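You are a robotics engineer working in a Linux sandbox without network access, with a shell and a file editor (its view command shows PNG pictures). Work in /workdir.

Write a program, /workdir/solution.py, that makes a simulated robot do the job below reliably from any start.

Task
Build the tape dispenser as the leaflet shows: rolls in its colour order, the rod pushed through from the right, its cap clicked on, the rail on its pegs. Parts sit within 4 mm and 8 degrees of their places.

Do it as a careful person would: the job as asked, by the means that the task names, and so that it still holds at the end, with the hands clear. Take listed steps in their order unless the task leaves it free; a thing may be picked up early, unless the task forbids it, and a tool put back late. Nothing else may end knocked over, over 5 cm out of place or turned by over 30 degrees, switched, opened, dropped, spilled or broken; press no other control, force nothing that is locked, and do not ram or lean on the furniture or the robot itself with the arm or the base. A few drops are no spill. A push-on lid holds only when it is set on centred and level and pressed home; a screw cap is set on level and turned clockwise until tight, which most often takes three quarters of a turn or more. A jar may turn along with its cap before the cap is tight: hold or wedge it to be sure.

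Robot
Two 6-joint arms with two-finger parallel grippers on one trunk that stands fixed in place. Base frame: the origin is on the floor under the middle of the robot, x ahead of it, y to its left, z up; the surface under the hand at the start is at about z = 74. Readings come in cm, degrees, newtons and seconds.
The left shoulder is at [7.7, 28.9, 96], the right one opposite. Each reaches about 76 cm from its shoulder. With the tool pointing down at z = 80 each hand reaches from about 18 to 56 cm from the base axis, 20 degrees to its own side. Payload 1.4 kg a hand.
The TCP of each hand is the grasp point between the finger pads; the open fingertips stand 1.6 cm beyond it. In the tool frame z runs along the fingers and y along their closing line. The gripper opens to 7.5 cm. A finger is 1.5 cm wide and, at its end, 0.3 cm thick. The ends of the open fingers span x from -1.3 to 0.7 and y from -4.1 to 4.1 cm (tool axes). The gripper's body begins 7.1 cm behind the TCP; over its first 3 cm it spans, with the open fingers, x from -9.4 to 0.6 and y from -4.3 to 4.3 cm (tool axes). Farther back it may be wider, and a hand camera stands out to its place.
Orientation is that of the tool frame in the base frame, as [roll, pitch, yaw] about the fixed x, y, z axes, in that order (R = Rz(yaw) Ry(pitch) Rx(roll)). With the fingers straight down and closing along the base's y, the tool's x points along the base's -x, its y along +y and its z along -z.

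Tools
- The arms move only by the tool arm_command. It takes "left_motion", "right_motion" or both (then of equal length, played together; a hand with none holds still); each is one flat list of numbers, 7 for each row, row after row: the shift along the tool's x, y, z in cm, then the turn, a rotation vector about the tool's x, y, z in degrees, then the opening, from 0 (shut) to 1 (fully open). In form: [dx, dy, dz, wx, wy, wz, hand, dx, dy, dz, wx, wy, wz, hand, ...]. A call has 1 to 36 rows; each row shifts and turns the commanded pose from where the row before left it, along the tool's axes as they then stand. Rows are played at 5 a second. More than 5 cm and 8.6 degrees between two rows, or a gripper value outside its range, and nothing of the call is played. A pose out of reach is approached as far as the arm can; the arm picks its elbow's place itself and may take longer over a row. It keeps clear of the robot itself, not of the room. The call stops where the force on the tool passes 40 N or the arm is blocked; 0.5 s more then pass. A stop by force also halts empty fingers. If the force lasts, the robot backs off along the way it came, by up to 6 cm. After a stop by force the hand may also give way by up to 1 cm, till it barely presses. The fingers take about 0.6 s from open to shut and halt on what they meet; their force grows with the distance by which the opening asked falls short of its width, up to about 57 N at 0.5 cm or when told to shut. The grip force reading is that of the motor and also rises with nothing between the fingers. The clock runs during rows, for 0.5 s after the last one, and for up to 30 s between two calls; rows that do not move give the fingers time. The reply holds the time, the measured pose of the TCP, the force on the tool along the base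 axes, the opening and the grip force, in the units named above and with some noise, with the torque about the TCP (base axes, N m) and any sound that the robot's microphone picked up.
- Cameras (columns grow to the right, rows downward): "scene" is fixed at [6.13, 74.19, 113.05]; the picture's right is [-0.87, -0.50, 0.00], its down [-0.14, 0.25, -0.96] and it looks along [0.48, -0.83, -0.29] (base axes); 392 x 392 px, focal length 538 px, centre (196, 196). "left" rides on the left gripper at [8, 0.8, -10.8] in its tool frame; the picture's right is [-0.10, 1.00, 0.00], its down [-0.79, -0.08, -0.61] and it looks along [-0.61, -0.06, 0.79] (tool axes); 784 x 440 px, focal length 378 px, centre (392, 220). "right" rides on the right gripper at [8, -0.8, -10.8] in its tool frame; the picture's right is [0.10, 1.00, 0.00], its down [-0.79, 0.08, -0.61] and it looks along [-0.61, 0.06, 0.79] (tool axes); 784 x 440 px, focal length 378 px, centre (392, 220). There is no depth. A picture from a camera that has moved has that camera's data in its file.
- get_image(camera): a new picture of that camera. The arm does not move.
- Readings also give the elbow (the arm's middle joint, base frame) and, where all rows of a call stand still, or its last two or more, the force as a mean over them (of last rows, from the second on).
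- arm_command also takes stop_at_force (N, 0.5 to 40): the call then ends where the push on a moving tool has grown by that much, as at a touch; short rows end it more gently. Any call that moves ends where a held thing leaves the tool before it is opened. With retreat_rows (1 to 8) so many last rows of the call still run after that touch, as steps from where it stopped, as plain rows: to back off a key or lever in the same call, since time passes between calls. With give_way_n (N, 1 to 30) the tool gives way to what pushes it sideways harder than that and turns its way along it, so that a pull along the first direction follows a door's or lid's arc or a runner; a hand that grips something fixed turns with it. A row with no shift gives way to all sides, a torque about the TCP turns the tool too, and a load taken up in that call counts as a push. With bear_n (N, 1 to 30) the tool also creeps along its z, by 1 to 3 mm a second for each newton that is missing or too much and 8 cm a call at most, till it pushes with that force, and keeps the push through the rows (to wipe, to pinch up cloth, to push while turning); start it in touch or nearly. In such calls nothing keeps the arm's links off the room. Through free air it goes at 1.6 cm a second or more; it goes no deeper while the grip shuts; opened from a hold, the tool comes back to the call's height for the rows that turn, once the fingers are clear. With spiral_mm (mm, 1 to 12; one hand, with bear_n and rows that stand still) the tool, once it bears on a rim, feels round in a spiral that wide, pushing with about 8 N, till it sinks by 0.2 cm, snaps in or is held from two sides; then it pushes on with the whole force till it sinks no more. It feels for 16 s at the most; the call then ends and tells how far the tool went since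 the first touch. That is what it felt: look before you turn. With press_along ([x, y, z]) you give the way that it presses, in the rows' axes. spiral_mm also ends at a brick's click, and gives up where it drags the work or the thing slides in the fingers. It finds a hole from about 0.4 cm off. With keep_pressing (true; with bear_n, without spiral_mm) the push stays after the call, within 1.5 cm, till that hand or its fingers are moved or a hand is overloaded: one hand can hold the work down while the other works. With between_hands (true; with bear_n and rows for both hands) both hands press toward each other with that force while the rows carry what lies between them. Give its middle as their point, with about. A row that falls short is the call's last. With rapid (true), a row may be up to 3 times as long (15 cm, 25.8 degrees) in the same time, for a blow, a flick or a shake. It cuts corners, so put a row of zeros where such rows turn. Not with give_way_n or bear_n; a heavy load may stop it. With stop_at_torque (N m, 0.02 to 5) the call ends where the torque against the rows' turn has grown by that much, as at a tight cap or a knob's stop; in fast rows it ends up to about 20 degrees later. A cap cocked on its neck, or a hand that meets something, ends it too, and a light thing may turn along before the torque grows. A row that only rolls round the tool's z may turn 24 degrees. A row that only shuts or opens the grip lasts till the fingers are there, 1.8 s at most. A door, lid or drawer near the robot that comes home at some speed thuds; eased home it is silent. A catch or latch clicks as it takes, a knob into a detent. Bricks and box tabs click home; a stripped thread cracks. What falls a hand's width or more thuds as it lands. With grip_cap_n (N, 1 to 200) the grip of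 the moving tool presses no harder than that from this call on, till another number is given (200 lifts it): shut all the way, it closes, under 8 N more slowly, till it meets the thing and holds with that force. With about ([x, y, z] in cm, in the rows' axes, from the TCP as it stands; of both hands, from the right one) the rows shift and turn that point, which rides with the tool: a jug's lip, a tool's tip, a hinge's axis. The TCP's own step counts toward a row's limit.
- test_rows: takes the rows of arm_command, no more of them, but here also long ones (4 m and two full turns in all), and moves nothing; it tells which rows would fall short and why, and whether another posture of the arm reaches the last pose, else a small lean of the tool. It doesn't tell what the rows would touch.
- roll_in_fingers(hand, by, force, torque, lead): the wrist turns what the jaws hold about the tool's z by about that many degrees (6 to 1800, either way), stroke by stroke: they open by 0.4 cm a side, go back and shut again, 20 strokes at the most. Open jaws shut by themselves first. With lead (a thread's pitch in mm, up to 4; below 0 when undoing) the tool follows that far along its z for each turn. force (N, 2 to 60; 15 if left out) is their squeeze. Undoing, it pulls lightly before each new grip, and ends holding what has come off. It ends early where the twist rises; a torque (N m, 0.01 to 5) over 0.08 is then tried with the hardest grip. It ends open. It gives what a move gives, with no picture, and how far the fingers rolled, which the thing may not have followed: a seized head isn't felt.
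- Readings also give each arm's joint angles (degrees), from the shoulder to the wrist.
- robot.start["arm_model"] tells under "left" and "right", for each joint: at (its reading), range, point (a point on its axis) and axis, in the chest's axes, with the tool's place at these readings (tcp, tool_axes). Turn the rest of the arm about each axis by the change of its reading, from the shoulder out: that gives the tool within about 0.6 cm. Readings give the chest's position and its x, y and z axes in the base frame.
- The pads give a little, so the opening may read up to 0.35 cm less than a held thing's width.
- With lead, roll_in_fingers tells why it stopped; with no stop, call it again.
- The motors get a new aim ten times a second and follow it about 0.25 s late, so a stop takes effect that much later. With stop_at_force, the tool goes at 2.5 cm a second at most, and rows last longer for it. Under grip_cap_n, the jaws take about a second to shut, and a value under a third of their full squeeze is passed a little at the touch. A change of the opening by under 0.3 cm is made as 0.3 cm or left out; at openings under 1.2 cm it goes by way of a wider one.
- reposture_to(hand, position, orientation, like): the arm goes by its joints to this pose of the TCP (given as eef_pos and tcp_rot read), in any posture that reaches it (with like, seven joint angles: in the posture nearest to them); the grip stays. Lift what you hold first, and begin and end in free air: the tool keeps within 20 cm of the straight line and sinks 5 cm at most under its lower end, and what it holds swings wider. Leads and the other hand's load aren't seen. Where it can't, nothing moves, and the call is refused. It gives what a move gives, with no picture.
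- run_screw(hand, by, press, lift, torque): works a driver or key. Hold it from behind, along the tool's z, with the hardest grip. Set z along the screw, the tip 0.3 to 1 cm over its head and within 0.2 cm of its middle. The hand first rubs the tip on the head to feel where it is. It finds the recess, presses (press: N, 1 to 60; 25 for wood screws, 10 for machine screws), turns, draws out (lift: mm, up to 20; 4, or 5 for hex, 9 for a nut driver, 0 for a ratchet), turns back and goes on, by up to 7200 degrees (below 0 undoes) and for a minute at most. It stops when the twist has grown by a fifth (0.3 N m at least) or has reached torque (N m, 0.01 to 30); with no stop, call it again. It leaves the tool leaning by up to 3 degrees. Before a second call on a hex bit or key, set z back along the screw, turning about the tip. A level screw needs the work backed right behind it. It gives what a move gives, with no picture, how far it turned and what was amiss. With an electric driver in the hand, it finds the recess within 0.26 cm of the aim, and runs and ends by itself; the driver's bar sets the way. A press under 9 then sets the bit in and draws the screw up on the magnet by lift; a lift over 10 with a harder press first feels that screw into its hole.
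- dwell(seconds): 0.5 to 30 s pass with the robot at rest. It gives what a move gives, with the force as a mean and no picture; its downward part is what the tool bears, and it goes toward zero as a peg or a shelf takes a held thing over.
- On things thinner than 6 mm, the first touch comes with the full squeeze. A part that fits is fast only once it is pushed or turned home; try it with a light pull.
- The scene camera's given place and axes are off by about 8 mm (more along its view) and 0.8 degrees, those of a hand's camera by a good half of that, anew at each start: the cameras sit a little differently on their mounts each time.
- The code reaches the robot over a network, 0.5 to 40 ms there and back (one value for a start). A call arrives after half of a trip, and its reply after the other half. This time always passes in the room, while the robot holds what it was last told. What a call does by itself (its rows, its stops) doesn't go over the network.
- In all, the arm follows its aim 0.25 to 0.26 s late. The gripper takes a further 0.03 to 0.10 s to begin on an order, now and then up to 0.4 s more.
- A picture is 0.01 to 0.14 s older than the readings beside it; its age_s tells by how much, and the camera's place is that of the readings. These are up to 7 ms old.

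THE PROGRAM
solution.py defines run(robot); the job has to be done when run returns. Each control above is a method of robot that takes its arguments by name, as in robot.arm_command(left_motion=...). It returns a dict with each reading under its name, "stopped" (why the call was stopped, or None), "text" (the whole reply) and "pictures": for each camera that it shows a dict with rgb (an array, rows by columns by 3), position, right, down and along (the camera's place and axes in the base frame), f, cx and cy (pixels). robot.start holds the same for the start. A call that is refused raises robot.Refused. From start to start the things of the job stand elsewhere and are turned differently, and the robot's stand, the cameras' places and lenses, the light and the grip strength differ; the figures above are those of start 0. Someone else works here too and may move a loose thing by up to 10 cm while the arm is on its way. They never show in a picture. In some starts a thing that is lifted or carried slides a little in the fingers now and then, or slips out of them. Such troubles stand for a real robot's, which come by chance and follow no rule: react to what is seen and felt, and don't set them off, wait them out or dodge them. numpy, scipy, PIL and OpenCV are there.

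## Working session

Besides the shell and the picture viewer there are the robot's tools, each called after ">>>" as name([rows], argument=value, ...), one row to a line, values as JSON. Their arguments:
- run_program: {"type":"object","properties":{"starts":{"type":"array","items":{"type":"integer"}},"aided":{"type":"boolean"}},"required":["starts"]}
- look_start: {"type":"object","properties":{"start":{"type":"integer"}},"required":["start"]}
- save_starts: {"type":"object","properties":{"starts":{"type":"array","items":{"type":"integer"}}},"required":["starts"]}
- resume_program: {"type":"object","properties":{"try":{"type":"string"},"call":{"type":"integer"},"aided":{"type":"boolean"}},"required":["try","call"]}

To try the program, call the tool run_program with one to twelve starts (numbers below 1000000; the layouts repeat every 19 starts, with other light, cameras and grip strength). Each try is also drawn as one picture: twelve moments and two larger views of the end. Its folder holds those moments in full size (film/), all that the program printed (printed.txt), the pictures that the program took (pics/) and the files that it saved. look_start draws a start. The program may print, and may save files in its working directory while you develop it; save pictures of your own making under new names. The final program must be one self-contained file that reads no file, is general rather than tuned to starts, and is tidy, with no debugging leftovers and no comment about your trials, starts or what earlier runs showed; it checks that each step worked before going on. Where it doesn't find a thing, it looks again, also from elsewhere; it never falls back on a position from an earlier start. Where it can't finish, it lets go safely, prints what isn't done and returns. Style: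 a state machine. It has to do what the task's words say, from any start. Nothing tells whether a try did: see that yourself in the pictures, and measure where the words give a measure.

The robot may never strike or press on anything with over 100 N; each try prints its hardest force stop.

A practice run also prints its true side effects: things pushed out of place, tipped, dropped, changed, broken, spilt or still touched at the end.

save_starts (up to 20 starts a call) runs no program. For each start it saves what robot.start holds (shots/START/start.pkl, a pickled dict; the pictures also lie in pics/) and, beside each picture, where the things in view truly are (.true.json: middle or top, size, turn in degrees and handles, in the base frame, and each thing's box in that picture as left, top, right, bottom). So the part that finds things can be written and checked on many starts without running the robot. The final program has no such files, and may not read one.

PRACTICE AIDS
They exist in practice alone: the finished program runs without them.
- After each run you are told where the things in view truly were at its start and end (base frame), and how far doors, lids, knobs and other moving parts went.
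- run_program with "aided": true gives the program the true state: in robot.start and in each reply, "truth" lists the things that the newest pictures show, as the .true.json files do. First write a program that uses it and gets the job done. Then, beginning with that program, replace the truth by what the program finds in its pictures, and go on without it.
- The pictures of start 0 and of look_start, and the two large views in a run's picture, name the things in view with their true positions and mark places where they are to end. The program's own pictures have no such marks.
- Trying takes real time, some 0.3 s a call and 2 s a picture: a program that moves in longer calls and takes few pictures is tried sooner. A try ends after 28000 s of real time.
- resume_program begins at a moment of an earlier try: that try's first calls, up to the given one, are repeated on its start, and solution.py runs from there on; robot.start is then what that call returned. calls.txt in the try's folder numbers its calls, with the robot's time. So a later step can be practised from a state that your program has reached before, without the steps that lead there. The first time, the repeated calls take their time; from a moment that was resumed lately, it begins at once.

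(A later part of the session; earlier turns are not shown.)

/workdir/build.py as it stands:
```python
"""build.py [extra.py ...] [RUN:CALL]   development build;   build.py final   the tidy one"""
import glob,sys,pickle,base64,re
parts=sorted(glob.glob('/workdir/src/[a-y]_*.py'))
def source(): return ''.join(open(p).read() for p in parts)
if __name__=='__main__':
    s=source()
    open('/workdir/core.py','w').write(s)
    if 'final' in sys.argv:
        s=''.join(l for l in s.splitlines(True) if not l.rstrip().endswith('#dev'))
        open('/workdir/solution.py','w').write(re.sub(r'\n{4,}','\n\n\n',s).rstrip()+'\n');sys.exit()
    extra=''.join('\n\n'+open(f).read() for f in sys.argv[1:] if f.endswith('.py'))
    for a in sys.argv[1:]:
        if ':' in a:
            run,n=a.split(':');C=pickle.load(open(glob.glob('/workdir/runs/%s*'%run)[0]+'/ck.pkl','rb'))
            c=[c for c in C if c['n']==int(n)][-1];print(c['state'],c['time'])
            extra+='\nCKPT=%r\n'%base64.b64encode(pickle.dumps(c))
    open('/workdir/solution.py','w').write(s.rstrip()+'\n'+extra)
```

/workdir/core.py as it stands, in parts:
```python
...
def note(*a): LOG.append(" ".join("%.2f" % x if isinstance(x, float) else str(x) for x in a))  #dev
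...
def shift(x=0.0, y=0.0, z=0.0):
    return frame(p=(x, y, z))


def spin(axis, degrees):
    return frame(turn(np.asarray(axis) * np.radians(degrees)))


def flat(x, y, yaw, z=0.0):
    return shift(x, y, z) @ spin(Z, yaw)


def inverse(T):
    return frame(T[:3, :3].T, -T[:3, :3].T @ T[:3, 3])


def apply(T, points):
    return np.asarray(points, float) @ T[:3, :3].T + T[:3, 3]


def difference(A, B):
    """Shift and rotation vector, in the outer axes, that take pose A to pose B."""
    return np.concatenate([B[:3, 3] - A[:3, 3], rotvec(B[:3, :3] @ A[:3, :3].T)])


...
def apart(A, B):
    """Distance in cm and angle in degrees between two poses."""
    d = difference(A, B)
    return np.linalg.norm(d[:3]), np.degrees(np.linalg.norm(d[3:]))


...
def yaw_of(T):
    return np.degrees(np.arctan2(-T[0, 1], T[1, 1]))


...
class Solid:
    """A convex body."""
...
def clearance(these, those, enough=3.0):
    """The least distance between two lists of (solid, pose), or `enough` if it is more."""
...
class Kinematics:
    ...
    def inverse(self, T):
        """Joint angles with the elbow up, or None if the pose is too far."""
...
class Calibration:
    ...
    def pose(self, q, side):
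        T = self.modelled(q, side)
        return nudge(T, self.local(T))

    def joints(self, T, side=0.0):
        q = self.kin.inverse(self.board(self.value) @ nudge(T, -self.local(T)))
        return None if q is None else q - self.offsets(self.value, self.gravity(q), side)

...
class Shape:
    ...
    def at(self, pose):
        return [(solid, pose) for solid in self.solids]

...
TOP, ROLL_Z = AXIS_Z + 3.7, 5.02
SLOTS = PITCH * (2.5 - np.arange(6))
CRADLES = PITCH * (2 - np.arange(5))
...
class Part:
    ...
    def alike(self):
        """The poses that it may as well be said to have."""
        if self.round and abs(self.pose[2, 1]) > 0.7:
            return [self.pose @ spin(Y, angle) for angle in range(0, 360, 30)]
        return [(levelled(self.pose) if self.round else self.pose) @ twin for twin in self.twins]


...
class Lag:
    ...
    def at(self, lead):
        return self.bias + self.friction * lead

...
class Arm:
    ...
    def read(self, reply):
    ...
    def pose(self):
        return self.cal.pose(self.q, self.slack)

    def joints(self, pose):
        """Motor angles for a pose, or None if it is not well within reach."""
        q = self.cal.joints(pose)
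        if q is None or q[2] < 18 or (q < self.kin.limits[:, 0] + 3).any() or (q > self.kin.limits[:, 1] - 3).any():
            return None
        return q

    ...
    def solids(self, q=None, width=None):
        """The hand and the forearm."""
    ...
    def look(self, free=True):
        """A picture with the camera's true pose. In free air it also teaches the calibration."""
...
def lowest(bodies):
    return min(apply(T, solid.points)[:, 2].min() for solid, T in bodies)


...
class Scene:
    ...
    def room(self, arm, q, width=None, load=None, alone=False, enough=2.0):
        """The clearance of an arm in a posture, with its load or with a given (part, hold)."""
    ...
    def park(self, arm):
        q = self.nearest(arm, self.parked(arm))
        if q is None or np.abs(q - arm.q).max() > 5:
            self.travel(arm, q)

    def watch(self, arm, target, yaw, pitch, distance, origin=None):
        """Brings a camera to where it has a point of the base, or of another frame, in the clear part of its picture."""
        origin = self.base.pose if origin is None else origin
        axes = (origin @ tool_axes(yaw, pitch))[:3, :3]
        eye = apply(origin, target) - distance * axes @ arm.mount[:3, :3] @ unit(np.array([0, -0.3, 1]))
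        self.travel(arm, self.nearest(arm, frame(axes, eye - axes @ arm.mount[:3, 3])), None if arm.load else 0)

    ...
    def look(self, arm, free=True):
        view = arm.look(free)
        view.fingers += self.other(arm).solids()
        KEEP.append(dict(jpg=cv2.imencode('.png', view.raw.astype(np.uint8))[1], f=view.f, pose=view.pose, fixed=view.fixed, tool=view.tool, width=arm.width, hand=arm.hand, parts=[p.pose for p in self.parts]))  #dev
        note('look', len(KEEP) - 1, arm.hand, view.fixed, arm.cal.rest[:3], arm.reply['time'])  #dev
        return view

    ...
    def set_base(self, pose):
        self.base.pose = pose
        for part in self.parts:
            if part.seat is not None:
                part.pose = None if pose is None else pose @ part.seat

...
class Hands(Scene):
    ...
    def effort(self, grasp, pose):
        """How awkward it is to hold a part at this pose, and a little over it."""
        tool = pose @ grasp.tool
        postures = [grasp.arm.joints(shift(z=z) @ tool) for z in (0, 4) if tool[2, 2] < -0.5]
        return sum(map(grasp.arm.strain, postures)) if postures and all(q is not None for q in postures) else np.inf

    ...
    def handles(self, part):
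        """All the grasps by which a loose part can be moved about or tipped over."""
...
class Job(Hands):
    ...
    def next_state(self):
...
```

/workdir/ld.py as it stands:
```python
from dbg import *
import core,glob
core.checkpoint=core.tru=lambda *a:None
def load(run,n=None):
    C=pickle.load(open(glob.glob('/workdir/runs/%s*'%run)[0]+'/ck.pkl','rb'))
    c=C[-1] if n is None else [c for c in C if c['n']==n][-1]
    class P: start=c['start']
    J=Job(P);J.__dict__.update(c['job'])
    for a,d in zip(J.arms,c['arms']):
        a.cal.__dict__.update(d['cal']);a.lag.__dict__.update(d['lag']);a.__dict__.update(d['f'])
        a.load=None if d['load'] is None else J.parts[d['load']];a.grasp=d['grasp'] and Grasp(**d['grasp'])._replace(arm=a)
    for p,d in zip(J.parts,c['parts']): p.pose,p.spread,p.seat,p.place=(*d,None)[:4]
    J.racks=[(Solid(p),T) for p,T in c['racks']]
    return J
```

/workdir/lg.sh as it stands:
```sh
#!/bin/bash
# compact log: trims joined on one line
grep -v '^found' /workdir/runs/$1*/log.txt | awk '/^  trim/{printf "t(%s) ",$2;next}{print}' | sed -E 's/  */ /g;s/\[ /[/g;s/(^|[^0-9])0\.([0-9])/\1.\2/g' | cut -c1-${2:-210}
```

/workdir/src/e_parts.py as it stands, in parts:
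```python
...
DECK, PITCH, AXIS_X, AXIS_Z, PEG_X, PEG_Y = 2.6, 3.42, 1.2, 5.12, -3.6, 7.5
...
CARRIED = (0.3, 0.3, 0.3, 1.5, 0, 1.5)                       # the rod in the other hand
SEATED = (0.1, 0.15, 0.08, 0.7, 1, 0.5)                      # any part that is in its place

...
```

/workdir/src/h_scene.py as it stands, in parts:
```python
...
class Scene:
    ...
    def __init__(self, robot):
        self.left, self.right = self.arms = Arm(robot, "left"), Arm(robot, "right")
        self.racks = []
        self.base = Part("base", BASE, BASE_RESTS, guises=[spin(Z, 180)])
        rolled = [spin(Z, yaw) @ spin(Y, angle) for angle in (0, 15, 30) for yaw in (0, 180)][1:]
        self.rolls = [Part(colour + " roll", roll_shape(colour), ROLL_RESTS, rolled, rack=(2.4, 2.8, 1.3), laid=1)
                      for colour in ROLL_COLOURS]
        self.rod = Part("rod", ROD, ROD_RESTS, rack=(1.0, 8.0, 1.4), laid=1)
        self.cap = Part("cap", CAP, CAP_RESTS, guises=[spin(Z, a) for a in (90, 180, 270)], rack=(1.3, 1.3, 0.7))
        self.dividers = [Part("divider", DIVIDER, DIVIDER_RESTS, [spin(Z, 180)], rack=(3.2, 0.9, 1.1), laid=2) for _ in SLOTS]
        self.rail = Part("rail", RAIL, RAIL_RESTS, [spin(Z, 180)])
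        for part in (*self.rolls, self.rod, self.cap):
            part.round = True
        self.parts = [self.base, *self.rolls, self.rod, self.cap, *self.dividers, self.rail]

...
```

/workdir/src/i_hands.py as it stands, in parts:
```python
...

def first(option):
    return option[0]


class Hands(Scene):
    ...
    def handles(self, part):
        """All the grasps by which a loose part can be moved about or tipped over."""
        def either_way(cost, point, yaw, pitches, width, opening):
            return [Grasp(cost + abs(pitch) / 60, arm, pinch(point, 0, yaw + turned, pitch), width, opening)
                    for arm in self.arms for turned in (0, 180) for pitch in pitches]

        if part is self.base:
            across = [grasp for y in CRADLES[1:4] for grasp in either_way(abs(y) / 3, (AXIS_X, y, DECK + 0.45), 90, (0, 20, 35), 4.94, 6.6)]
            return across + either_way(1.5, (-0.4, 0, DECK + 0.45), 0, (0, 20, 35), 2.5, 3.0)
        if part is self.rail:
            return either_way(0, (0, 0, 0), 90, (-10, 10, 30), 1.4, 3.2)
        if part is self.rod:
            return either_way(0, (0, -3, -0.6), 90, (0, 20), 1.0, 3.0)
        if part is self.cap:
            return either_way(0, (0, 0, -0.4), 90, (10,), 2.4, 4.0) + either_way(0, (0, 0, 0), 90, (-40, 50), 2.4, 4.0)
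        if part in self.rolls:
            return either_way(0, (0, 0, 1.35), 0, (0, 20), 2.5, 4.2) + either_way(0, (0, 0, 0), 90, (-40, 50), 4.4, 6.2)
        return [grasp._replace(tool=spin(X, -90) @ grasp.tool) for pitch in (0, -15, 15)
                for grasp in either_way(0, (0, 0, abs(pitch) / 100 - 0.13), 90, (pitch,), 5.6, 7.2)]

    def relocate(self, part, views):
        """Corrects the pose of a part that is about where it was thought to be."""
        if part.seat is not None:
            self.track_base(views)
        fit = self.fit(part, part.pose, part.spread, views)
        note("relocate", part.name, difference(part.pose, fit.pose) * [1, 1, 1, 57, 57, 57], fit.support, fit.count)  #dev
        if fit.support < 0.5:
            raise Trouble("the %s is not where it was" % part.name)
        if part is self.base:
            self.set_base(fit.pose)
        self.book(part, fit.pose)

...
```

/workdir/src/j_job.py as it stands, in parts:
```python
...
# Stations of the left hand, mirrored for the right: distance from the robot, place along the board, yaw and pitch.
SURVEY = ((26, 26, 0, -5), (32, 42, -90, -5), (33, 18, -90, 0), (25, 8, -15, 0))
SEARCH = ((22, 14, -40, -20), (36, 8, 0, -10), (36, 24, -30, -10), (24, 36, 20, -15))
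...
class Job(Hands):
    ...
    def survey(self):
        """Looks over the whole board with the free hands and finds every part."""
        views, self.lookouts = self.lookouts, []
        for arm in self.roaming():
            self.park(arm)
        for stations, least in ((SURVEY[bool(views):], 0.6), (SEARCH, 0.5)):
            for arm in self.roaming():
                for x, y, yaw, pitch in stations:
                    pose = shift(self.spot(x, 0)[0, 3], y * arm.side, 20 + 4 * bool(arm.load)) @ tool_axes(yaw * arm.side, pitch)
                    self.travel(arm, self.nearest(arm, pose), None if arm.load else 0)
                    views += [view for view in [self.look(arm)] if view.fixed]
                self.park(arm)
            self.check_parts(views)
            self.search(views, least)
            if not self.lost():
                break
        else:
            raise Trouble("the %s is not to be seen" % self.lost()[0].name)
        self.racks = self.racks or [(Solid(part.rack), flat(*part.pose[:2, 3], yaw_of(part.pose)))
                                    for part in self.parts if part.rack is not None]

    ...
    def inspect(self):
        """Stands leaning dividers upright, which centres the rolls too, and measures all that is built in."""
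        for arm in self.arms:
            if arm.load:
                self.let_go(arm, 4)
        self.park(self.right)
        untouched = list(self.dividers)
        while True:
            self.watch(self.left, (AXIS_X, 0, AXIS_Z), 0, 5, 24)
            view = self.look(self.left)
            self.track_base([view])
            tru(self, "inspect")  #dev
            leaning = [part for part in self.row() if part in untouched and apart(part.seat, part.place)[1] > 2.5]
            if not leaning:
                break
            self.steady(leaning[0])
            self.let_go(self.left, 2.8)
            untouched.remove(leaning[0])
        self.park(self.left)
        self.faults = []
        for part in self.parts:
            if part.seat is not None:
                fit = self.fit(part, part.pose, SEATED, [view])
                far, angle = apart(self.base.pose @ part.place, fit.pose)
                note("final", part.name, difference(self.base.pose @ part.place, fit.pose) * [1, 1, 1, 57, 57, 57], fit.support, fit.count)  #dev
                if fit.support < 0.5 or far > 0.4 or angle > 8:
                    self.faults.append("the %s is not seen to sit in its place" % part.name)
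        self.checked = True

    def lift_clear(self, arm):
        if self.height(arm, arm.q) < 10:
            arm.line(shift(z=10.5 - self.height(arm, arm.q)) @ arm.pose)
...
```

View /workdir/v/a.png

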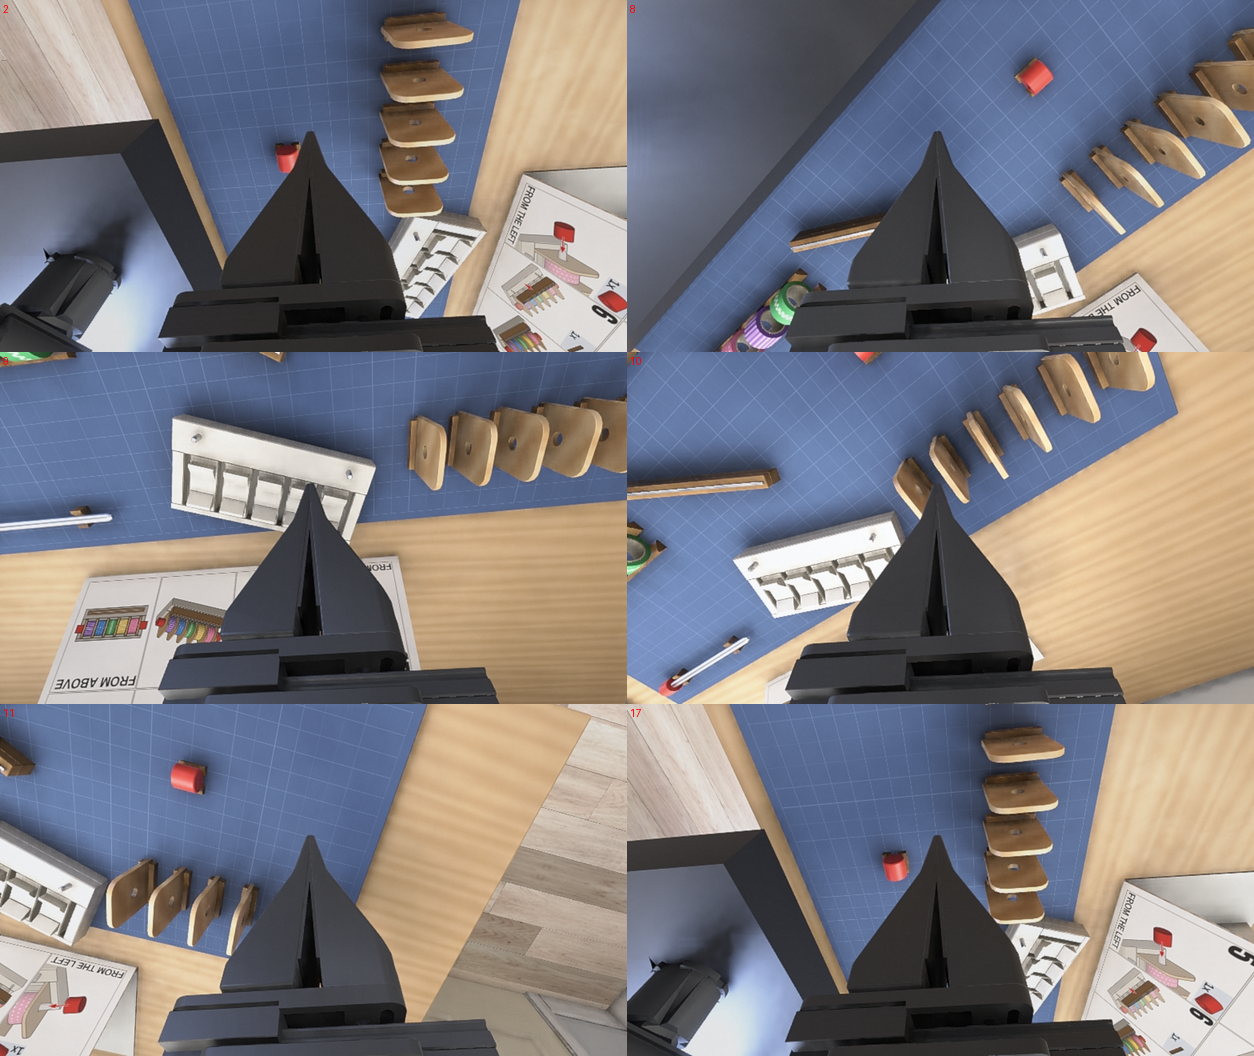

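```bash
cd /workdir && sed -n '/^def grid_fix/,$p' src/c_view.py
```

```text
def grid_fix(view, guess):
    """The camera's pose from the grid, true up to whole cells; None if the grid is not clear."""
    uv, normals = grid_points(view)
    if len(uv) < 200:
        return None
    R, t, rays = guess[:3, :3], guess[:3, 3], view.rays(uv)
    planes = np.cross(rays, np.c_[-normals[:, 1], normals[:, 0], np.zeros(len(uv))])
    planes /= np.linalg.norm(planes, axis=1, keepdims=True)
    for scale in (0.2, 0.15, 0.1, 0.07, 0.05):
        turned = planes @ R.T
        along = np.abs(turned[:, :2]).argmin(1)
        error, J = turned[np.arange(len(uv)), along], np.cross(turned, EYE[along])[:, 2]
        weighted = J / (1 + (error / scale) ** 2) ** 2
        R = turn(-Z * (weighted @ error) / (weighted @ J + 0.3)) @ R
    keep = (np.abs(error) < 0.17) & (rays @ R[2] < -0.3 * np.linalg.norm(rays, axis=1))
    rays, across = rays[keep], 1 - along[keep]
    if min((across == 0).sum(), (across == 1).sum()) < 50:
        return None
    index = np.arange(len(rays))
    few = np.concatenate([index[across == k][::max(1, (across == k).sum() // 350)] for k in (0, 1)])
    heights = t[2] + np.arange(-2.5, 2.51, 0.1)

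    def regularity(rotation):
        d = rays[few] @ rotation.T
        waves = np.exp(-2j * np.pi / GRID * heights[:, None] * d[np.arange(len(few)), across[few]] / d[:, 2])
        sums = np.array([waves[:, across[few] == k].mean(1) for k in (0, 1)])
        i = np.abs(sums).sum(0).argmax()
        return np.abs(sums[:, i]).sum(), rotation, heights[i], -np.angle(sums[:, i]) * GRID / 2 / np.pi

    def most_regular(rotations):
        return max(map(regularity, rotations), key=lambda result: result[0])

    for tilts in ((0,), np.arange(-4, 5) * 0.026):
        best = most_regular(turn([a, b, 0]) @ R for a in tilts for b in tilts)
        for step in (0.02, 0.01, 0.005):
            for _ in range(4):
                tried = most_regular(turn(s * step * a) @ best[1] for a in EYE for s in (1, -1))
                if tried[0] <= best[0]:
                    break
                best = tried
        if best[0] > 1.7:
            break
    _, R, height, phase = best
    t = np.r_[phase + GRID * np.round((t[:2] - phase) / GRID), height]
    for scale in (5, 4, 3, 2, 1.5, 1, 0.7, 0.5, 0.5):
        d = rays @ R.T
        on_line = t - d * (t[2] / d[:, 2])[:, None]
        on_line[index, across] = np.round(on_line[index, across] / GRID) * GRID
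        direction = EYE[1 - across]
        planes = np.cross(on_line - t, direction)
        pixels = view.f / np.linalg.norm((planes @ R)[:, :2], axis=1)
        error = (planes * d).sum(1) * pixels
        J = np.c_[-np.cross(direction, d), np.cross(d, planes)] * pixels[:, None]
        weighted = J.T / (1 + (error / scale) ** 2) ** 2
        information = weighted @ J + np.diag([1, 1, 1, 100, 100, 100])
        step = -np.linalg.solve(information, weighted @ error)
        t, R = t + step[:3], turn(step[3:]) @ R
    good = np.abs(error) < 1
    clear = min(good[across == k].mean() for k in (0, 1)) > 0.6
    if not clear or np.sqrt(np.diag(np.linalg.inv(information))[:3].max()) > 0.1:
        return None
    return frame(R, t)


def edge_cells(view, pose):
    """By how many cells the pose is off along x and along y, where a rim of the board shows it."""
    mat = cv2.morphologyEx(view.map("mat"), cv2.MORPH_CLOSE, square(3)) * view.clear()
    table = ramp(view.warm, -0.1, 0.1) * view.clear()
    _, labels, stats, _ = cv2.connectedComponentsWithStats((cv2.erode(mat, square(7)) > 0.5).astype(np.uint8))
    u, v = np.meshgrid(np.arange(4, view.size[0], 8), np.arange(4, view.size[1], 8))
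    solid = (labels[v, u] > 0) & (stats[labels[v, u], 4] > 2500)
    ground = view.onto(np.c_[u[solid], v[solid]], 0, pose)
    ground = ground[np.linalg.norm(ground - pose[:3, 3], axis=1) < 3 * pose[2, 3]]
    cells = [None, None]
    for k in (0, 1) if len(ground) > 50 else ():
        best = 8.0
        run = np.arange(ground[:, 1 - k].min(), ground[:, 1 - k].max(), 0.5)
        for sign in (1, -1):
            outer = np.sort(sign * ground[:, k])[-4]
            for rim in 1 + GRID * (np.floor((outer - 1) / GRID) + np.arange(3)):
                points = np.zeros((3, len(run), 3))
                points[..., 1 - k], points[..., k] = run, sign * (rim + np.array([[-0.45], [0.45], [1.5]]))
                uv = view.project(points, pose)
                length = 0.5 * (sample(mat, uv[0]) * (1 - sample(mat, uv[1])) * sample(table, uv[2]) > 0.5).sum()
                if length > best:
                    best, cells[k] = length, int(round(sign * (BOARD[k] - rim) / GRID))
    return cells
```

```bash
cd /workdir && python3 - <<'E'
p='src/j_job.py';s=open(p).read()
s=s.replace("SURVEY = ((26, 26, 0, -5), (32, 42, -90, -5), (33, 18, -90, 0), (25, 8, -15, 0))","SURVEY = ((25, 8, -15, 0), (33, 18, -90, 0), (37, 33, -15, -10), (32, 42, -90, -5), (26, 28, 0, -5))")
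s=s.replace("((SURVEY[bool(views):], 0.6), (SEARCH, 0.5))","((SURVEY, 0.6), (SEARCH, 0.5))")
open(p,'w').write(s)
E
for r in 049_start36 050_start43 050_start51 050_start52; do echo $r; grep -E "^final" runs/$r/log.txt | awk '{n=NF; printf "%s%s:%s/%s ", $2,($3=="roll"?"":""),$(n-1),$n} END{print ""}'; grep -B2 -m1 "^final" runs/$r/log.txt | head -2 | cut -c1-150;  grep -E "^final" runs/$r/log.txt | awk '$(NF-1)<0.5'; done
```

```text
049_start36
pink:1.00/19 yellow:1.00/24 green:1.00/57 blue:0.89/53 purple:1.00/50 rod:1.00/23 cap:1.00/52 divider:0.64/100 divider:0.95/99 divider:0.90/112 divider:0.99/100 divider:0.97/100 divider:0.96/99 pink:1.00/19 yellow:1.00/25 green:1.00/57 blue:0.85/52 purple:1.00/49 rod:1.00/22 cap:1.00/50 divider:0.81/100 divider:0.94/99 divider:0.93/111 divider:0.98/99 divider:0.97/100 divider:0.97/100 rail:1.00/75 
look 117 left True [-0.09 -0.14 -0.04] 908.90
track [-0.01 -0.02 -0.03] 1.00 82 2.9/0.65 -0.2/0.95 -1.7/0.93 -0.1/0.99 -0.1/0.97 -0.4/0.97
050_start43
pink:0.91/23 yellow:0.96/26 green:1.00/56 blue:0.73/26 purple:1.00/18 rod:0.95/22 cap:1.00/50 divider:0.85/100 divider:0.81/100 divider:1.00/100 divider:0.79/100 divider:0.95/100 divider:0.93/104 pink:0.98/51 yellow:0.57/56 green:0.95/56 blue:0.41/37 purple:0.47/19 rod:1.00/21 cap:1.00/48 divider:0.78/98 divider:0.77/93 divider:0.98/99 divider:0.82/98 divider:0.92/99 divider:0.89/113 rail:0.96/75 
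look 107 left True [-0.09 -0.05 -0.04] 879.30
track [-0.01 -0.04 -0.02] 0.99 77 -0.1/0.85 0.0/0.81 -0.1/0.99 -2.8/0.78 0.9/0.95 -0.1/0.91
final blue roll [-0.21 -0.31  0.08  0.03 -0.    0.15] 0.41 37
final purple roll [-0.23 -0.14  0.15  0.89 -0.07 -0.64] 0.47 19
050_start51
pink:1.00/50 yellow:1.00/56 green:1.00/56 blue:0.83/23 purple:1.00/49 rod:0.08/25 cap:1.00/47 divider:0.56/113 divider:0.69/100 divider:0.86/88 divider:0.83/100 divider:0.80/99 divider:0.92/100 pink:0.86/21 yellow:1.00/56 green:0.96/56 blue:0.74/23 purple:1.00/49 rod:0.08/25 cap:1.00/49 divider:0.70/113 divider:0.71/100 divider:0.86/88 divider:0.85/100 divider:0.80/99 divider:0.91/100 rail:0.99/75 
look 103 left True [-0.1  -0.09 -0.02] 847.00
track [ 0.01 -0.07  0.01] 1.00 75 -0.8/0.55 -0.8/0.72 0.1/0.86 -0.1/0.86 -0.1/0.79 -0.5/0.89
final rod [ 0.04 -0.56 -0.14 -0.39  0.39 -0.12] 0.08 25
final rod [ 0.05 -0.56 -0.14 -0.43  0.4  -0.09] 0.08 25
050_start52
pink:0.96/23 yellow:1.00/29 green:0.98/56 blue:1.00/23 purple:0.65/49 rod:1.00/19 cap:1.00/48 divider:1.00/100 divider:0.97/100 divider:0.99/99 divider:0.91/113 divider:0.99/99 divider:0.99/99 pink:0.95/22 yellow:1.00/35 green:0.98/57 blue:0.93/54 purple:0.66/50 rod:1.00/20 cap:1.00/47 divider:0.98/100 divider:0.98/100 divider:0.94/88 divider:0.97/113 divider:0.97/99 divider:0.99/99 rail:1.00/74 
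look 106 left True [-0.03 -0.04 -0.02] 807.30
track [ 0.01 -0.02  0.01] 0.88 77 1.7/1.00 -0.1/0.98 0.1/0.99 -0.8/0.91 -0.1/0.98 -0.2/0.98
```

```bash
cd /workdir && python3 - <<'E'
p='src/j_job.py';s=open(p).read()
old=s[s.index("        self.park(self.left)\n        self.faults = []"):s.index("        self.checked = True\n\n    def lift_clear")]
new='''        self.park(self.left)
        self.watch(self.right, (AXIS_X, -2, AXIS_Z), 0, 5, 26)
        views, self.faults = [view, self.look(self.right)], []
        self.park(self.right)
        for part in self.parts:
            if part.seat is not None:
                place = self.base.pose @ part.place
                fit = max((self.fit(part, place, SEATED, [view]) for view in views), key=lambda fit: fit.support * min(fit.count, 30))
                far, angle = apart(place, fit.pose)
                note("final", part.name, difference(place, fit.pose) * [1, 1, 1, 57, 57, 57], fit.support, fit.count)  #dev
                if fit.support < 0.5 or far > 0.4 or angle > 8:
                    self.faults.append("the %s is not seen to sit in its place" % part.name)
'''
s=s.replace(old,new);open(p,'w').write(s)
p='src/e_parts.py';s=open(p).read()
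s=s.replace("SEATED = (0.1, 0.15, 0.08, 0.7, 1, 0.5) ","SEATED = (0.1, 0.2, 0.1, 1.5, 1, 0.5)   ");open(p,'w').write(s)
E
grep -n SEATED src/*.py | cut -c1-150; grep -E "^(==|AT|DROP)" runs/053_start52/log.txt | tail -32 | cut -c1-120; python3 build.py xdev.py 053_start52:165
```

```text
src/e_parts.py:53:SEATED = (0.1, 0.2, 0.1, 1.5, 1, 0.5)                        # any part that is in its place
src/j_job.py:332:        self.check_seat(self.rail, RAIL_SEAT, [self.look(arm), self.look(watcher)], SEATED)
src/j_job.py:360:                fit = max((self.fit(part, place, SEATED, [view]) for view in views), key=lambda fit: fit.support * min(fit.count, 30)
DROP divider 0.52 [ 2.81 13.31 15.97]
DROP divider 0.87 [-1.17 10.68 11.26]
DROP divider 0.26 [ 7.82 33.71 16.4 ]
DROP divider 0.86 [-0.66 17.16 11.03]
DROP purple roll 0.38 [ -3.27 -18.07  18.67]
DROP blue roll 0.48 [  1.62 -17.36  18.42]
DROP green roll 0.80 [-1.61  6.79 19.51]
DROP yellow roll 0.48 [  5.74 -19.7   18.65]
DROP pink roll 0.58 [ 4.83 -3.35 19.85]
== survey call 165 t 347.60
AT divider [-2.1  15.95  5.82] -94.00 16
AT divider [ 6.79 33.96  3.72] -90.00 7
AT divider [-4.59  6.9   4.02] 176.00 90
AT divider [ 6.   25.28  1.22] 155.00 90
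AT divider [-3.28  2.77  5.22] -94.00 0
AT divider [-3.65 -0.62  5.22] -94.00 0
AT washi tape [ 2.67 -8.76  1.22] -72.00 0
AT washi tape [5.93 3.17 2.22] -110.00 90
AT washi tape [7.42 7.34 1.22] -102.00 180
AT washi tape [ -3.01 -31.44   1.22] 69.00 180
AT washi tape [ -7.41 -21.75   2.42] 0.00 90
AT dispenser rod [ 10.47 -27.73   1.42] -119.00 90
AT front rail [-12.58  21.57   1.52] 91.00 0
AT end cap [-5.97 21.83  1.42] -90.00 89
== end call 206 t 430.90
survey 347.6
```

>>> resume_program(try="053_start52", call=165)

```text
start 52: the program ran to its end; ended at 642 s after 111 calls; force stops 0; side effects: none; picture: runs/054_start52/film.png
truly, at the start (base frame, cm): dispenser base middle [43.4, -3.4, 76.8], turned 103.0 degrees; divider middle [40.6, 30.1, 78.5], turned -90.0 degrees; divider middle [40.6, 26.1, 78.5], turned -90.0 degrees; divider middle [40.6, 22.1, 78.5], turned -90.0 degrees; divider middle [40.6, 18.1, 78.5], turned -90.0 degrees; divider middle [40.6, 14.1, 78.5], turned -90.0 degrees; divider middle [40.6, 10.1, 78.5], turned -90.0 degrees; washi tape middle [27.1, -35.6, 77.2], turned -178.0 degrees; washi tape middle [27.1, -46.8, 77.2], turned -178.0 degrees; washi tape middle [27.1, -24.4, 77.2], turned -178.0 degrees; washi tape middle [27.1, -41.2, 77.2], turned -178.0 degrees; washi tape middle [27.1, -30.0, 77.2], turned -178.0 degrees; dispenser rod middle [45.1, -35.1, 76.2], turned -98.0 degrees; front rail middle [24.5, -2.9, 76.3], turned 66.0 degrees; end cap middle [27.6, 14.1, 76.2], turned -90.0 degrees; blue project board middle [32.6, -8.4, 75.1], turned -90.0 degrees
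truly, at the end (base frame, cm): dispenser base middle [29.9, 0.2, 76.8], turned -94.0 degrees; divider middle [31.6, 8.3, 80.6], turned -94.0 degrees; divider middle [40.1, 26.5, 78.5], turned -90.0 degrees; divider middle [29.3, -0.8, 78.8], turned 176.0 degrees; divider middle [39.5, 17.8, 76.0], turned 155.0 degrees; divider middle [30.7, -4.9, 80.0], turned -94.0 degrees; divider middle [30.4, -8.3, 80.0], turned -94.0 degrees; washi tape middle [36.9, -16.3, 76.0], turned -72.0 degrees; washi tape middle [39.9, -4.3, 77.0], turned -110.0 degrees; washi tape middle [41.3, -0.1, 76.0], turned -102.0 degrees; washi tape middle [31.7, -39.1, 76.0], turned 69.0 degrees; washi tape middle [27.1, -29.5, 77.2], turned 0.0 degrees; dispenser rod middle [45.1, -35.1, 76.2], turned -119.0 degrees; front rail middle [21.0, 13.7, 76.3], turned 91.0 degrees; end cap middle [27.6, 14.1, 76.2], turned -90.0 degrees; blue project board middle [32.6, -8.4, 75.1], turned -90.0 degrees
set_divider: there is no way to carry the divider
set_divider: there is no way to carry the divider
set_divider: there is no way to carry the divider
set_divider: there is no way to carry the divider
set_divider: there is no way to carry the divider
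Not done: the pink roll is not built in; the yellow roll is not built in; the green roll is not built in; the blue roll is not built in; the purple roll is not built in; the rod is not built in; the cap is not built in; the divider is not built in; the rail is not built in; the rod is not home; the cap is not clicked on.
```

```bash
cd /workdir && ./lg.sh 054 170 | grep -v ^look | head -30; grep ^found runs/054*/log.txt | head -12
```

```text
== survey call 165 t 347.60
relocate base [.07 .06 0. 0. 0. -.21] .75 1326
relocate rod [-0. 0. .01 0. -0. -.05] .98 721
relocate cap [-0. -0. .01 0. 0. .02] .95 534
relocate rail [-0. -.03 0. 0. 0. .04] .89 378
== set_divider call 188 t 403.40
TROUBLE set_divider there is no way to carry the divider
== recover call 188 t 403.40
== survey call 188 t 403.40
relocate base [0. -0. 0. 0. 0. .03] 1.00 951
relocate pink roll [-0. .01 -0. -.37 .08 -.01] .87 876
relocate yellow roll [.01 -0. -0. 0. 0. -.04] .90 892
relocate green roll [.01 -0. 0. .28 .19 -.01] .97 990
relocate blue roll [-0. .01 0. .18 -.05 -0. ] .96 608
relocate purple roll [0. 0. 0. 0. 0. .02] .93 426
relocate rod [-0. .01 0. -0. 0. .03] .98 756
relocate cap [0. -0. -0. 0. 0. -.24] .96 516
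relocate divider [0. -.01 -.01 -.65 -0. .72] .67 538
relocate divider [-.01 0. 0. -.12 .14 -.11] .85 668
relocate divider [0. 0. -0. -.07 .01 .02] .85 600
relocate divider [-.01 0. -0. .03 .08 .02] .91 751
relocate rail [0. .01 0. 0. 0. .02] .92 340
== set_divider call 210 t 471.10
TROUBLE set_divider there is no way to carry the divider
== recover call 210 t 471.10
== survey call 210 t 471.10
relocate base [-.01 0. 0. 0. 0. -.03] .99 946
relocate pink roll [0. -0. -0. .2 -.3 -.01] .90 861
relocate yellow roll [-.01 -0. 0. 0. 0. -.02] .90 905
relocate green roll [-0. -0. 0. -.1 -.12 -.01] .97 998
found pink roll [ 4.24 -7.97  1.26] 124.20 0.83 0.75
found yellow roll [7.28 4.08 2.23] 70.70 0.77 0.75
found green roll [8.61 8.24 1.28] -173.70 0.89 0.75
found blue roll [ -0.98 -30.78   1.28] 78.60 0.88 0.75
found purple roll [ -5.52 -21.09   2.43] -0.00 0.93 0.75
found divider [-0.99 16.64  5.74] -4.60 0.81 0.75
found divider [ 6.94 26.1   1.21] -160.70 0.77 0.64
found divider [-3.3   7.53  3.94] -95.20 0.77 0.64
found divider [ 7.49 34.8   3.69] 2.00 0.67 0.64
```

View /workdir/runs/054_start52/film.png

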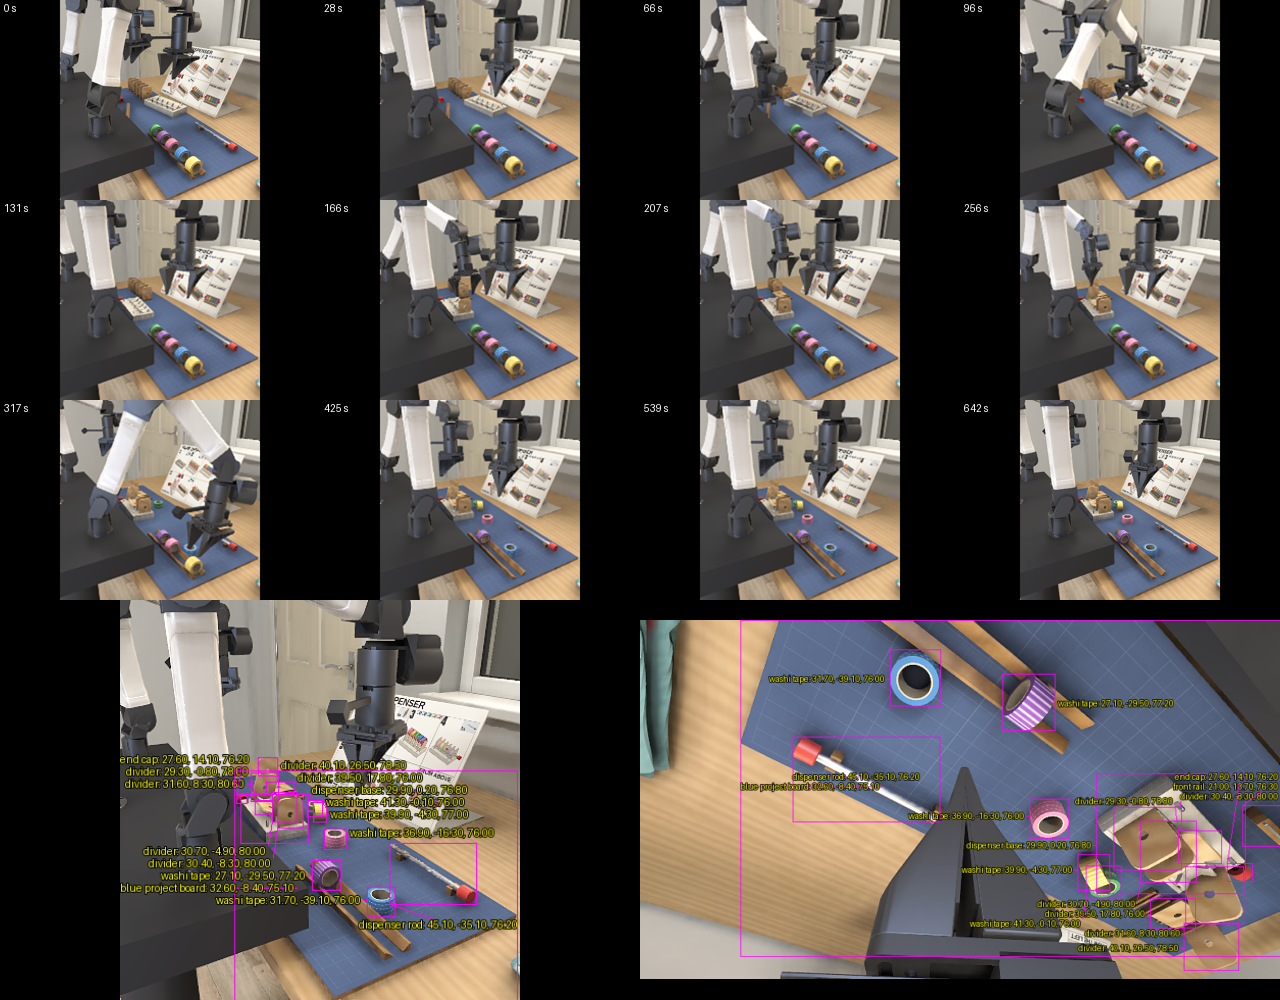

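```bash
cd /workdir && python3 build.py xdev.py && cat > t51.py <<'E'
from ld import *
J=load('054',188)
for p in J.dividers:
    if p.seat is not None: continue
    print('rel base',(inverse(J.base.pose)@p.pose)[:3].round(2).tolist())
    for g in J.handles(p):
        for T in p.alike():
            e=J.effort(g,T)
            if e<np.inf:
                q=g.arm.joints(T@g.tool);*hand,fa=g.arm.solids(q,g.opening)
                worst=min(((clearance(hand,o.shape.at(o.pose),1),o.name) for o in J.parts if o is not p and o.pose is not None))
                print('  ',g.arm.hand,'%.2f'%g.cost,'%.2f'%e,'room %.2f'%J.room(g.arm,q,g.opening,load=None,alone=True,enough=.5),'%.2f %s'%worst,'rack %.2f'%clearance(hand,J.racks,1),'low %.2f'%lowest(hand))
E
python3 t51.py
```

```text
rel base [[0.99, -0.12, -0.0, 8.2], [0.12, 0.99, 0.02, 26.95], [-0.0, -0.02, 1.0, 3.69]]
rel base [[-0.93, 0.38, 0.0, -0.52], [-0.0, -0.01, 1.0, -1.07], [0.38, 0.93, 0.01, 3.95]]
   right 0.00 0.03 room -0.33 -0.33 base rack 1.00 low 2.35
   left 0.25 0.00 room -0.46 -0.46 base rack 1.00 low 2.35
   right 0.25 0.00 room -0.33 -0.33 base rack 1.00 low 2.33
rel base [[1.0, 0.01, 0.08, 8.32], [0.08, -0.01, -1.0, 18.22], [-0.0, 1.0, -0.01, 1.21]]
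   left 0.00 0.06 room -0.03 1.00 base rack -0.03 low 1.06
   left 0.00 0.00 room -0.04 0.12 divider rack -0.04 low 1.06
   left 0.25 0.00 room -0.12 -0.12 divider rack -0.01 low 1.09
   left 0.25 0.00 room -0.96 -0.96 divider rack -0.00 low 1.07
   left 0.25 0.67 room -0.00 1.00 base rack -0.00 low 1.06
   left 0.25 0.00 room -0.03 1.00 base rack -0.03 low 1.07
rel base [[0.97, 0.0, 0.24, 1.15], [0.02, 1.0, -0.09, 8.18], [-0.24, 0.09, 0.97, 5.74]]
```

```bash
cd /workdir && python3 - <<'E'
p='src/i_hands.py';s=open(p).read()
old=s[s.index("        return [grasp._replace(tool=spin(X, -90) @ grasp.tool) for pitch in (0, -15, 15)"):s.index("    def relocate(self")]
new='''        grasps = [grasp._replace(tool=spin(X, -90) @ grasp.tool) for pitch in (0, -15, 15)
                  for grasp in either_way(0, (0, 0, abs(pitch) / 100 - 0.13), 90, (pitch,), 5.6, 7.2)]
        return grasps + [plumbed(grasp, pose) for grasp in grasps for pose in part.alike() if pose[2, 1] > 0.5]

'''
s=s.replace(old,new)
s=s.replace('''def first(option):''','''def plumbed(grasp, pose):
    """The grasp of a plate that lies aslant at this pose, with the fingers closing level with its lower edge."""
    tool = pose @ grasp.tool @ shift(z=1.6)
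    slant = np.arctan2(tool[2, 1], -tool[2, 2])
    tool = shift(z=0.15 - grasp.width / 2 * abs(np.sin(slant))) @ tool @ spin(X, np.degrees(slant)) @ shift(z=-1.6)
    return grasp._replace(cost=grasp.cost + 2, tool=inverse(pose) @ tool, width=grasp.width * np.cos(slant) + abs(slant) / 2)


def first(option):''')
open(p,'w').write(s)
p='src/h_scene.py';s=open(p).read()
s=s.replace("rack=(3.2, 0.9, 1.1)","rack=(3.2, 0.9, 0.95)");open(p,'w').write(s)
E
python3 build.py xdev.py && cat >> t51.py <<'E'
p=[p for p in J.dividers if p.seat is None and abs(p.pose[2,3]-3.95)<.2][0]
for g in J.handles(p)[12:]:
    T=[T for T in p.alike() if T[2,1]>.5][0]@g.tool;print(T[2].round(2),g.width)
E
python3 t51.py | sed -n '2,14p;28,34p'; cat fake.py | head -50
```

```text
rel base [[-0.93, 0.38, 0.0, -0.52], [-0.0, -0.01, 1.0, -1.07], [0.38, 0.93, 0.01, 3.95]]
   right 0.00 0.03 room -0.33 -0.33 base rack 1.00 low 2.35
   left 0.25 0.00 room -0.46 -0.46 base rack 1.00 low 2.35
   right 0.25 0.00 room -0.33 -0.33 base rack 1.00 low 2.33
   left 2.00 0.00 room -1.02 -1.02 divider rack 1.00 low 2.91
   right 2.00 0.00 room -0.55 -0.55 base rack 1.00 low 2.91
   left 2.25 0.06 room -1.71 -1.71 divider rack 1.00 low 2.88
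   right 2.25 0.00 room -1.24 -1.24 divider rack 1.00 low 2.91
   left 2.25 0.00 room -0.57 -0.57 base rack 1.00 low 2.89
   right 2.25 0.00 room -0.49 -0.49 base rack 1.00 low 2.86
rel base [[1.0, 0.01, 0.08, 8.32], [0.08, -0.01, -1.0, 18.22], [-0.0, 1.0, -0.01, 1.21]]
   left 0.00 0.06 room -0.03 1.00 base rack -0.03 low 1.06
   left 0.00 0.00 room -0.04 0.12 divider rack -0.04 low 1.06
[ 0.01  0.   -1.    4.52] 5.377643923151858
[-0.01 -0.   -1.    4.52] 5.377643923151858
[ 0.25  0.   -0.97  4.57] 5.3553410120119365
[ 0.23 -0.   -0.97  4.58] 5.359341662053224
[ 0.25  0.   -0.97  4.57] 5.3553410120119365
[ 0.23 -0.   -0.97  4.58] 5.359341662053224
[-0.23  0.   -0.97  4.58] 5.359341662053224
from dbg import *
import glob,core
core.checkpoint=lambda *a:None
def truth(start):
    T={}
    for f in glob.glob('/workdir/shots/%d/pics/*.true.json'%start):
        for t in json.load(open(f))['things']: T[t['name'],tuple(t['centre'])]=t
    return list(T.values())
def fake(start,built=True):
    class R: pass
    R.start=pickle.load(open('/workdir/shots/%d/start.pkl'%start,'rb'))
    J=Job(R);T=truth(start);get=lambda n:[t for t in T if t['name']==n]
    b=get('blue project board')[0];B=flat(*b['centre'][:2],b['yaw']+90,74.8)
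    for a in J.arms: a.cal.value[:18]=0;a.cal.value[18:22]=[*B[:3,3],b['yaw']+90];a.width=0;a.q=a.joints(J.parked(a))
    P=lambda t,z,yaw=None:flat(*apply(inverse(B),t['centre'])[:2],0 if yaw is None else yaw-b['yaw'],z)
    t=get('dispenser base')[0];J.base.pose=P(t,0,t['yaw'])
    for i,p in enumerate(J.dividers): p.pose=flat(8,18.5+4*i,0,3.7)
    for i,p in enumerate(J.rolls): p.pose=flat(-5.55,-16-5.6*i,0,2.4)
    J.rod.pose=flat(12.4,-26.7,0,1.4);J.cap.pose=flat(-5,22.5,0,1.4)
    t=get('front rail');J.rail.pose=P(t[0],1.3,t[0]['yaw']) if t else flat(-10,0,0,1.3)
    for p in J.parts:
        p.spread=p.rests[0][2]
        if p.rack is not None: J.racks.append((Solid(p.rack),flat(*p.pose[:2,3],0)))
    J.order=ROLL_COLOURS
    if built:
        sites=[J.spot(x,y,SITE_YAW) for x in range(28,40) for y in range(0,9)]
        for p,y in zip(J.dividers,SLOTS): p.seat=shift(AXIS_X,y,AXIS_Z)
        for p,y in zip(J.rolls,CRADLES): p.seat=shift(AXIS_X,y,5.0)
        J.set_base(min(sites,key=J.site_cost));J.based=True
    return J
```

```bash
cd /workdir && python3 - <<'E'
p='src/i_hands.py';s=open(p).read()
s=s.replace('''    """The grasp of a plate that lies aslant at this pose, with the fingers closing level with its lower edge."""''','''    """The grasp of a plate that lies aslant at this pose, with the hand turned halfway back to upright."""''')
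s=s.replace("slant = np.arctan2(tool[2, 1], -tool[2, 2])\n","slant = np.arctan2(tool[2, 1], -tool[2, 2]) / 2\n")
open(p,'w').write(s)
E
python3 build.py xdev.py && cat > t52.py <<'E'
from ld import *
import time
J=load('054',188)
J.racks=[(Solid(s.points*[1,1,.95/1.1]) if abs(s.points[:,0].max()-3.2)<.01 else s,T) for s,T in J.racks]
def carry(part,grasp,poses,goal,force):
    print('carry',part.name,grasp.arm.hand,grasp.cost,goal[:3].round(2).tolist());part.pose=flat(*goal[:2,3],yaw_of(goal@spin(X,90)),0.25)@spin(X,90) if part in J.dividers else goal
J.carry=carry
class Stop(Exception):pass
def take(part,grasp,*a):
    print('take',part.name,grasp.arm.hand,grasp.cost);raise Stop
J.take=take
for i in range(9):
    t=time.time()
    st=J.next_state();before=[p for p in J.parts if p.seat is None]
    if st=='set_divider': p=min((d for d in J.dividers if d.seat is None), key=lambda d: d.pose[1, 3]);seat=shift(AXIS_X,SLOTS[::-1][sum(d.seat is not None for d in J.dividers)],AXIS_Z)
    else: p,y=next((roll, y) for colour, y in zip(J.order[::-1], CRADLES[::-1]) for roll in J.rolls if roll.name.startswith(colour) and roll.seat is None);seat=shift(AXIS_X,y,ROLL_Z)
    try: getattr(J,st)()
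    except Stop: pass
    except Trouble as e: print('TROUBLE',p.name,e)
    p.seat=p.place=seat;J.set_base(J.base.pose);print('   %.0fs'%(time.time()-t))
E
python3 t52.py
```

```text
TROUBLE divider there is no way to carry the divider
   4s
take divider left 0.0
   0s
carry divider left 0.0 [[-0.87, 0.0, -0.5, -1.43], [-0.5, -0.0, 0.87, 28.66], [0.0, 1.0, 0.0, 0.25]]
carry divider left 0.0 [[0.71, -0.0, 0.71, -7.3], [0.71, 0.0, -0.71, 34.79], [0.0, 1.0, 0.0, 0.25]]
TROUBLE divider there is no way to carry the divider
   13s
take divider left 0.0
   0s
take purple roll right 0.0
   0s
TROUBLE blue roll there is no way to carry the blue roll
   10s
carry green roll left 0.6666666666666666 [[1.0, 0.0, 0.0, 8.18], [0.0, 1.0, 0.0, 10.45], [0.0, 0.0, 1.0, 2.2]]
take green roll right 0.0
   10s
take yellow roll right 0.0
   0s
carry pink roll left 0.6666666666666666 [[-0.87, -0.01, 0.5, 5.9], [0.5, -0.01, 0.87, -2.5], [-0.0, 1.0, 0.01, 1.28]]
carry pink roll left 0.6666666666666666 [[-0.87, -0.01, 0.5, 5.9], [0.5, -0.01, 0.87, -2.5], [-0.0, 1.0, 0.01, 1.28]]
carry pink roll left 0.6666666666666666 [[-0.87, -0.01, 0.5, 5.9], [0.5, -0.01, 0.87, -2.5], [-0.0, 1.0, 0.01, 1.28]]
TROUBLE pink roll no hand can take the pink roll as it lies
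   32s
```

```bash
cd /workdir && sed -i 's/yaw_of(goal@spin(X,90))/yaw_of(goal@spin(X,-90))/' t52.py && cat > t53.py <<'E'
from ld import *
import time,collections
J=load('054',188)
J.racks=[(Solid(s.points*[1,1,.95/1.1]) if abs(s.points[:,0].max()-3.2)<.01 else s,T) for s,T in J.racks]
p=[p for p in J.dividers if p.seat is None and abs(p.pose[2,3]-3.95)<.2][0]
def why(p):
  print(p.name,p.pose[:3,3],'robot frame',apply(inverse(J.left.cal.robot),p.pose[:3,3]))
  for g in J.handles(p):
    rows=[]
    for T in p.alike():
        e=J.effort(g,T)
        if e<np.inf:
            q=g.arm.joints(T@g.tool);*hand,fa=g.arm.solids(q,g.opening)
            worst=min(((clearance(hand,o.shape.at(o.pose),1),o.name) for o in J.parts if o is not p and o.pose is not None))
            rows.append('e%.2f room %.2f (%.2f %s, rack %.2f, low %.2f)'%(e,J.room(g.arm,q,g.opening,load=None,alone=True,enough=.5),*worst,clearance(hand,J.racks,1),lowest(hand)))
    if rows: print('  ',g.arm.hand,'%.2f'%g.cost,len(rows),max(rows,key=lambda r:float(r.split()[2])))
why(p);why(J.rolls[3]);why(J.rolls[0])
E
python3 t53.py
```

```text
divider [-3.36  7.54  3.95] robot frame [30.52 -0.16 78.73]
   right 0.00 1 e0.03 room -0.33 (-0.33 base, rack 1.00, low 2.35)
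   left 0.25 1 e0.00 room -0.46 (-0.46 base, rack 1.00, low 2.35)
   right 0.25 1 e0.00 room -0.33 (-0.33 base, rack 1.00, low 2.33)
   left 2.00 1 e0.02 room -0.58 (-0.58 base, rack 1.00, low 2.68)
   right 2.00 1 e0.00 room -0.45 (-0.45 base, rack 1.00, low 2.68)
   right 2.25 1 e0.26 room -0.86 (-0.86 divider, rack 1.00, low 2.70)
   left 2.25 1 e0.00 room -0.59 (-0.59 base, rack 1.00, low 2.67)
   right 2.25 1 e0.00 room -0.41 (-0.41 base, rack 1.00, low 2.65)
blue roll [ -0.98 -30.78   1.28] robot frame [ 33.72 -38.42  76.07]
   right 0.67 4 e0.00 room -0.34 (1.00 base, rack -0.34, low 0.80)
   right 0.83 10 e0.00 room -0.36 (1.00 base, rack -0.36, low 0.94)
pink roll [ 4.24 -7.97  1.27] robot frame [ 38.46 -15.5   76.06]
   left 0.67 5 e0.00 room 0.50 (1.00 base, rack 1.00, low 0.78)
   left 0.83 1 e0.07 room -2.62 (-2.62 yellow roll, rack 1.00, low 0.92)
   right 0.67 6 e0.00 room 0.50 (1.00 base, rack 1.00, low 0.77)
   right 0.83 6 e0.00 room 0.50 (1.00 base, rack 1.00, low 0.87)
```

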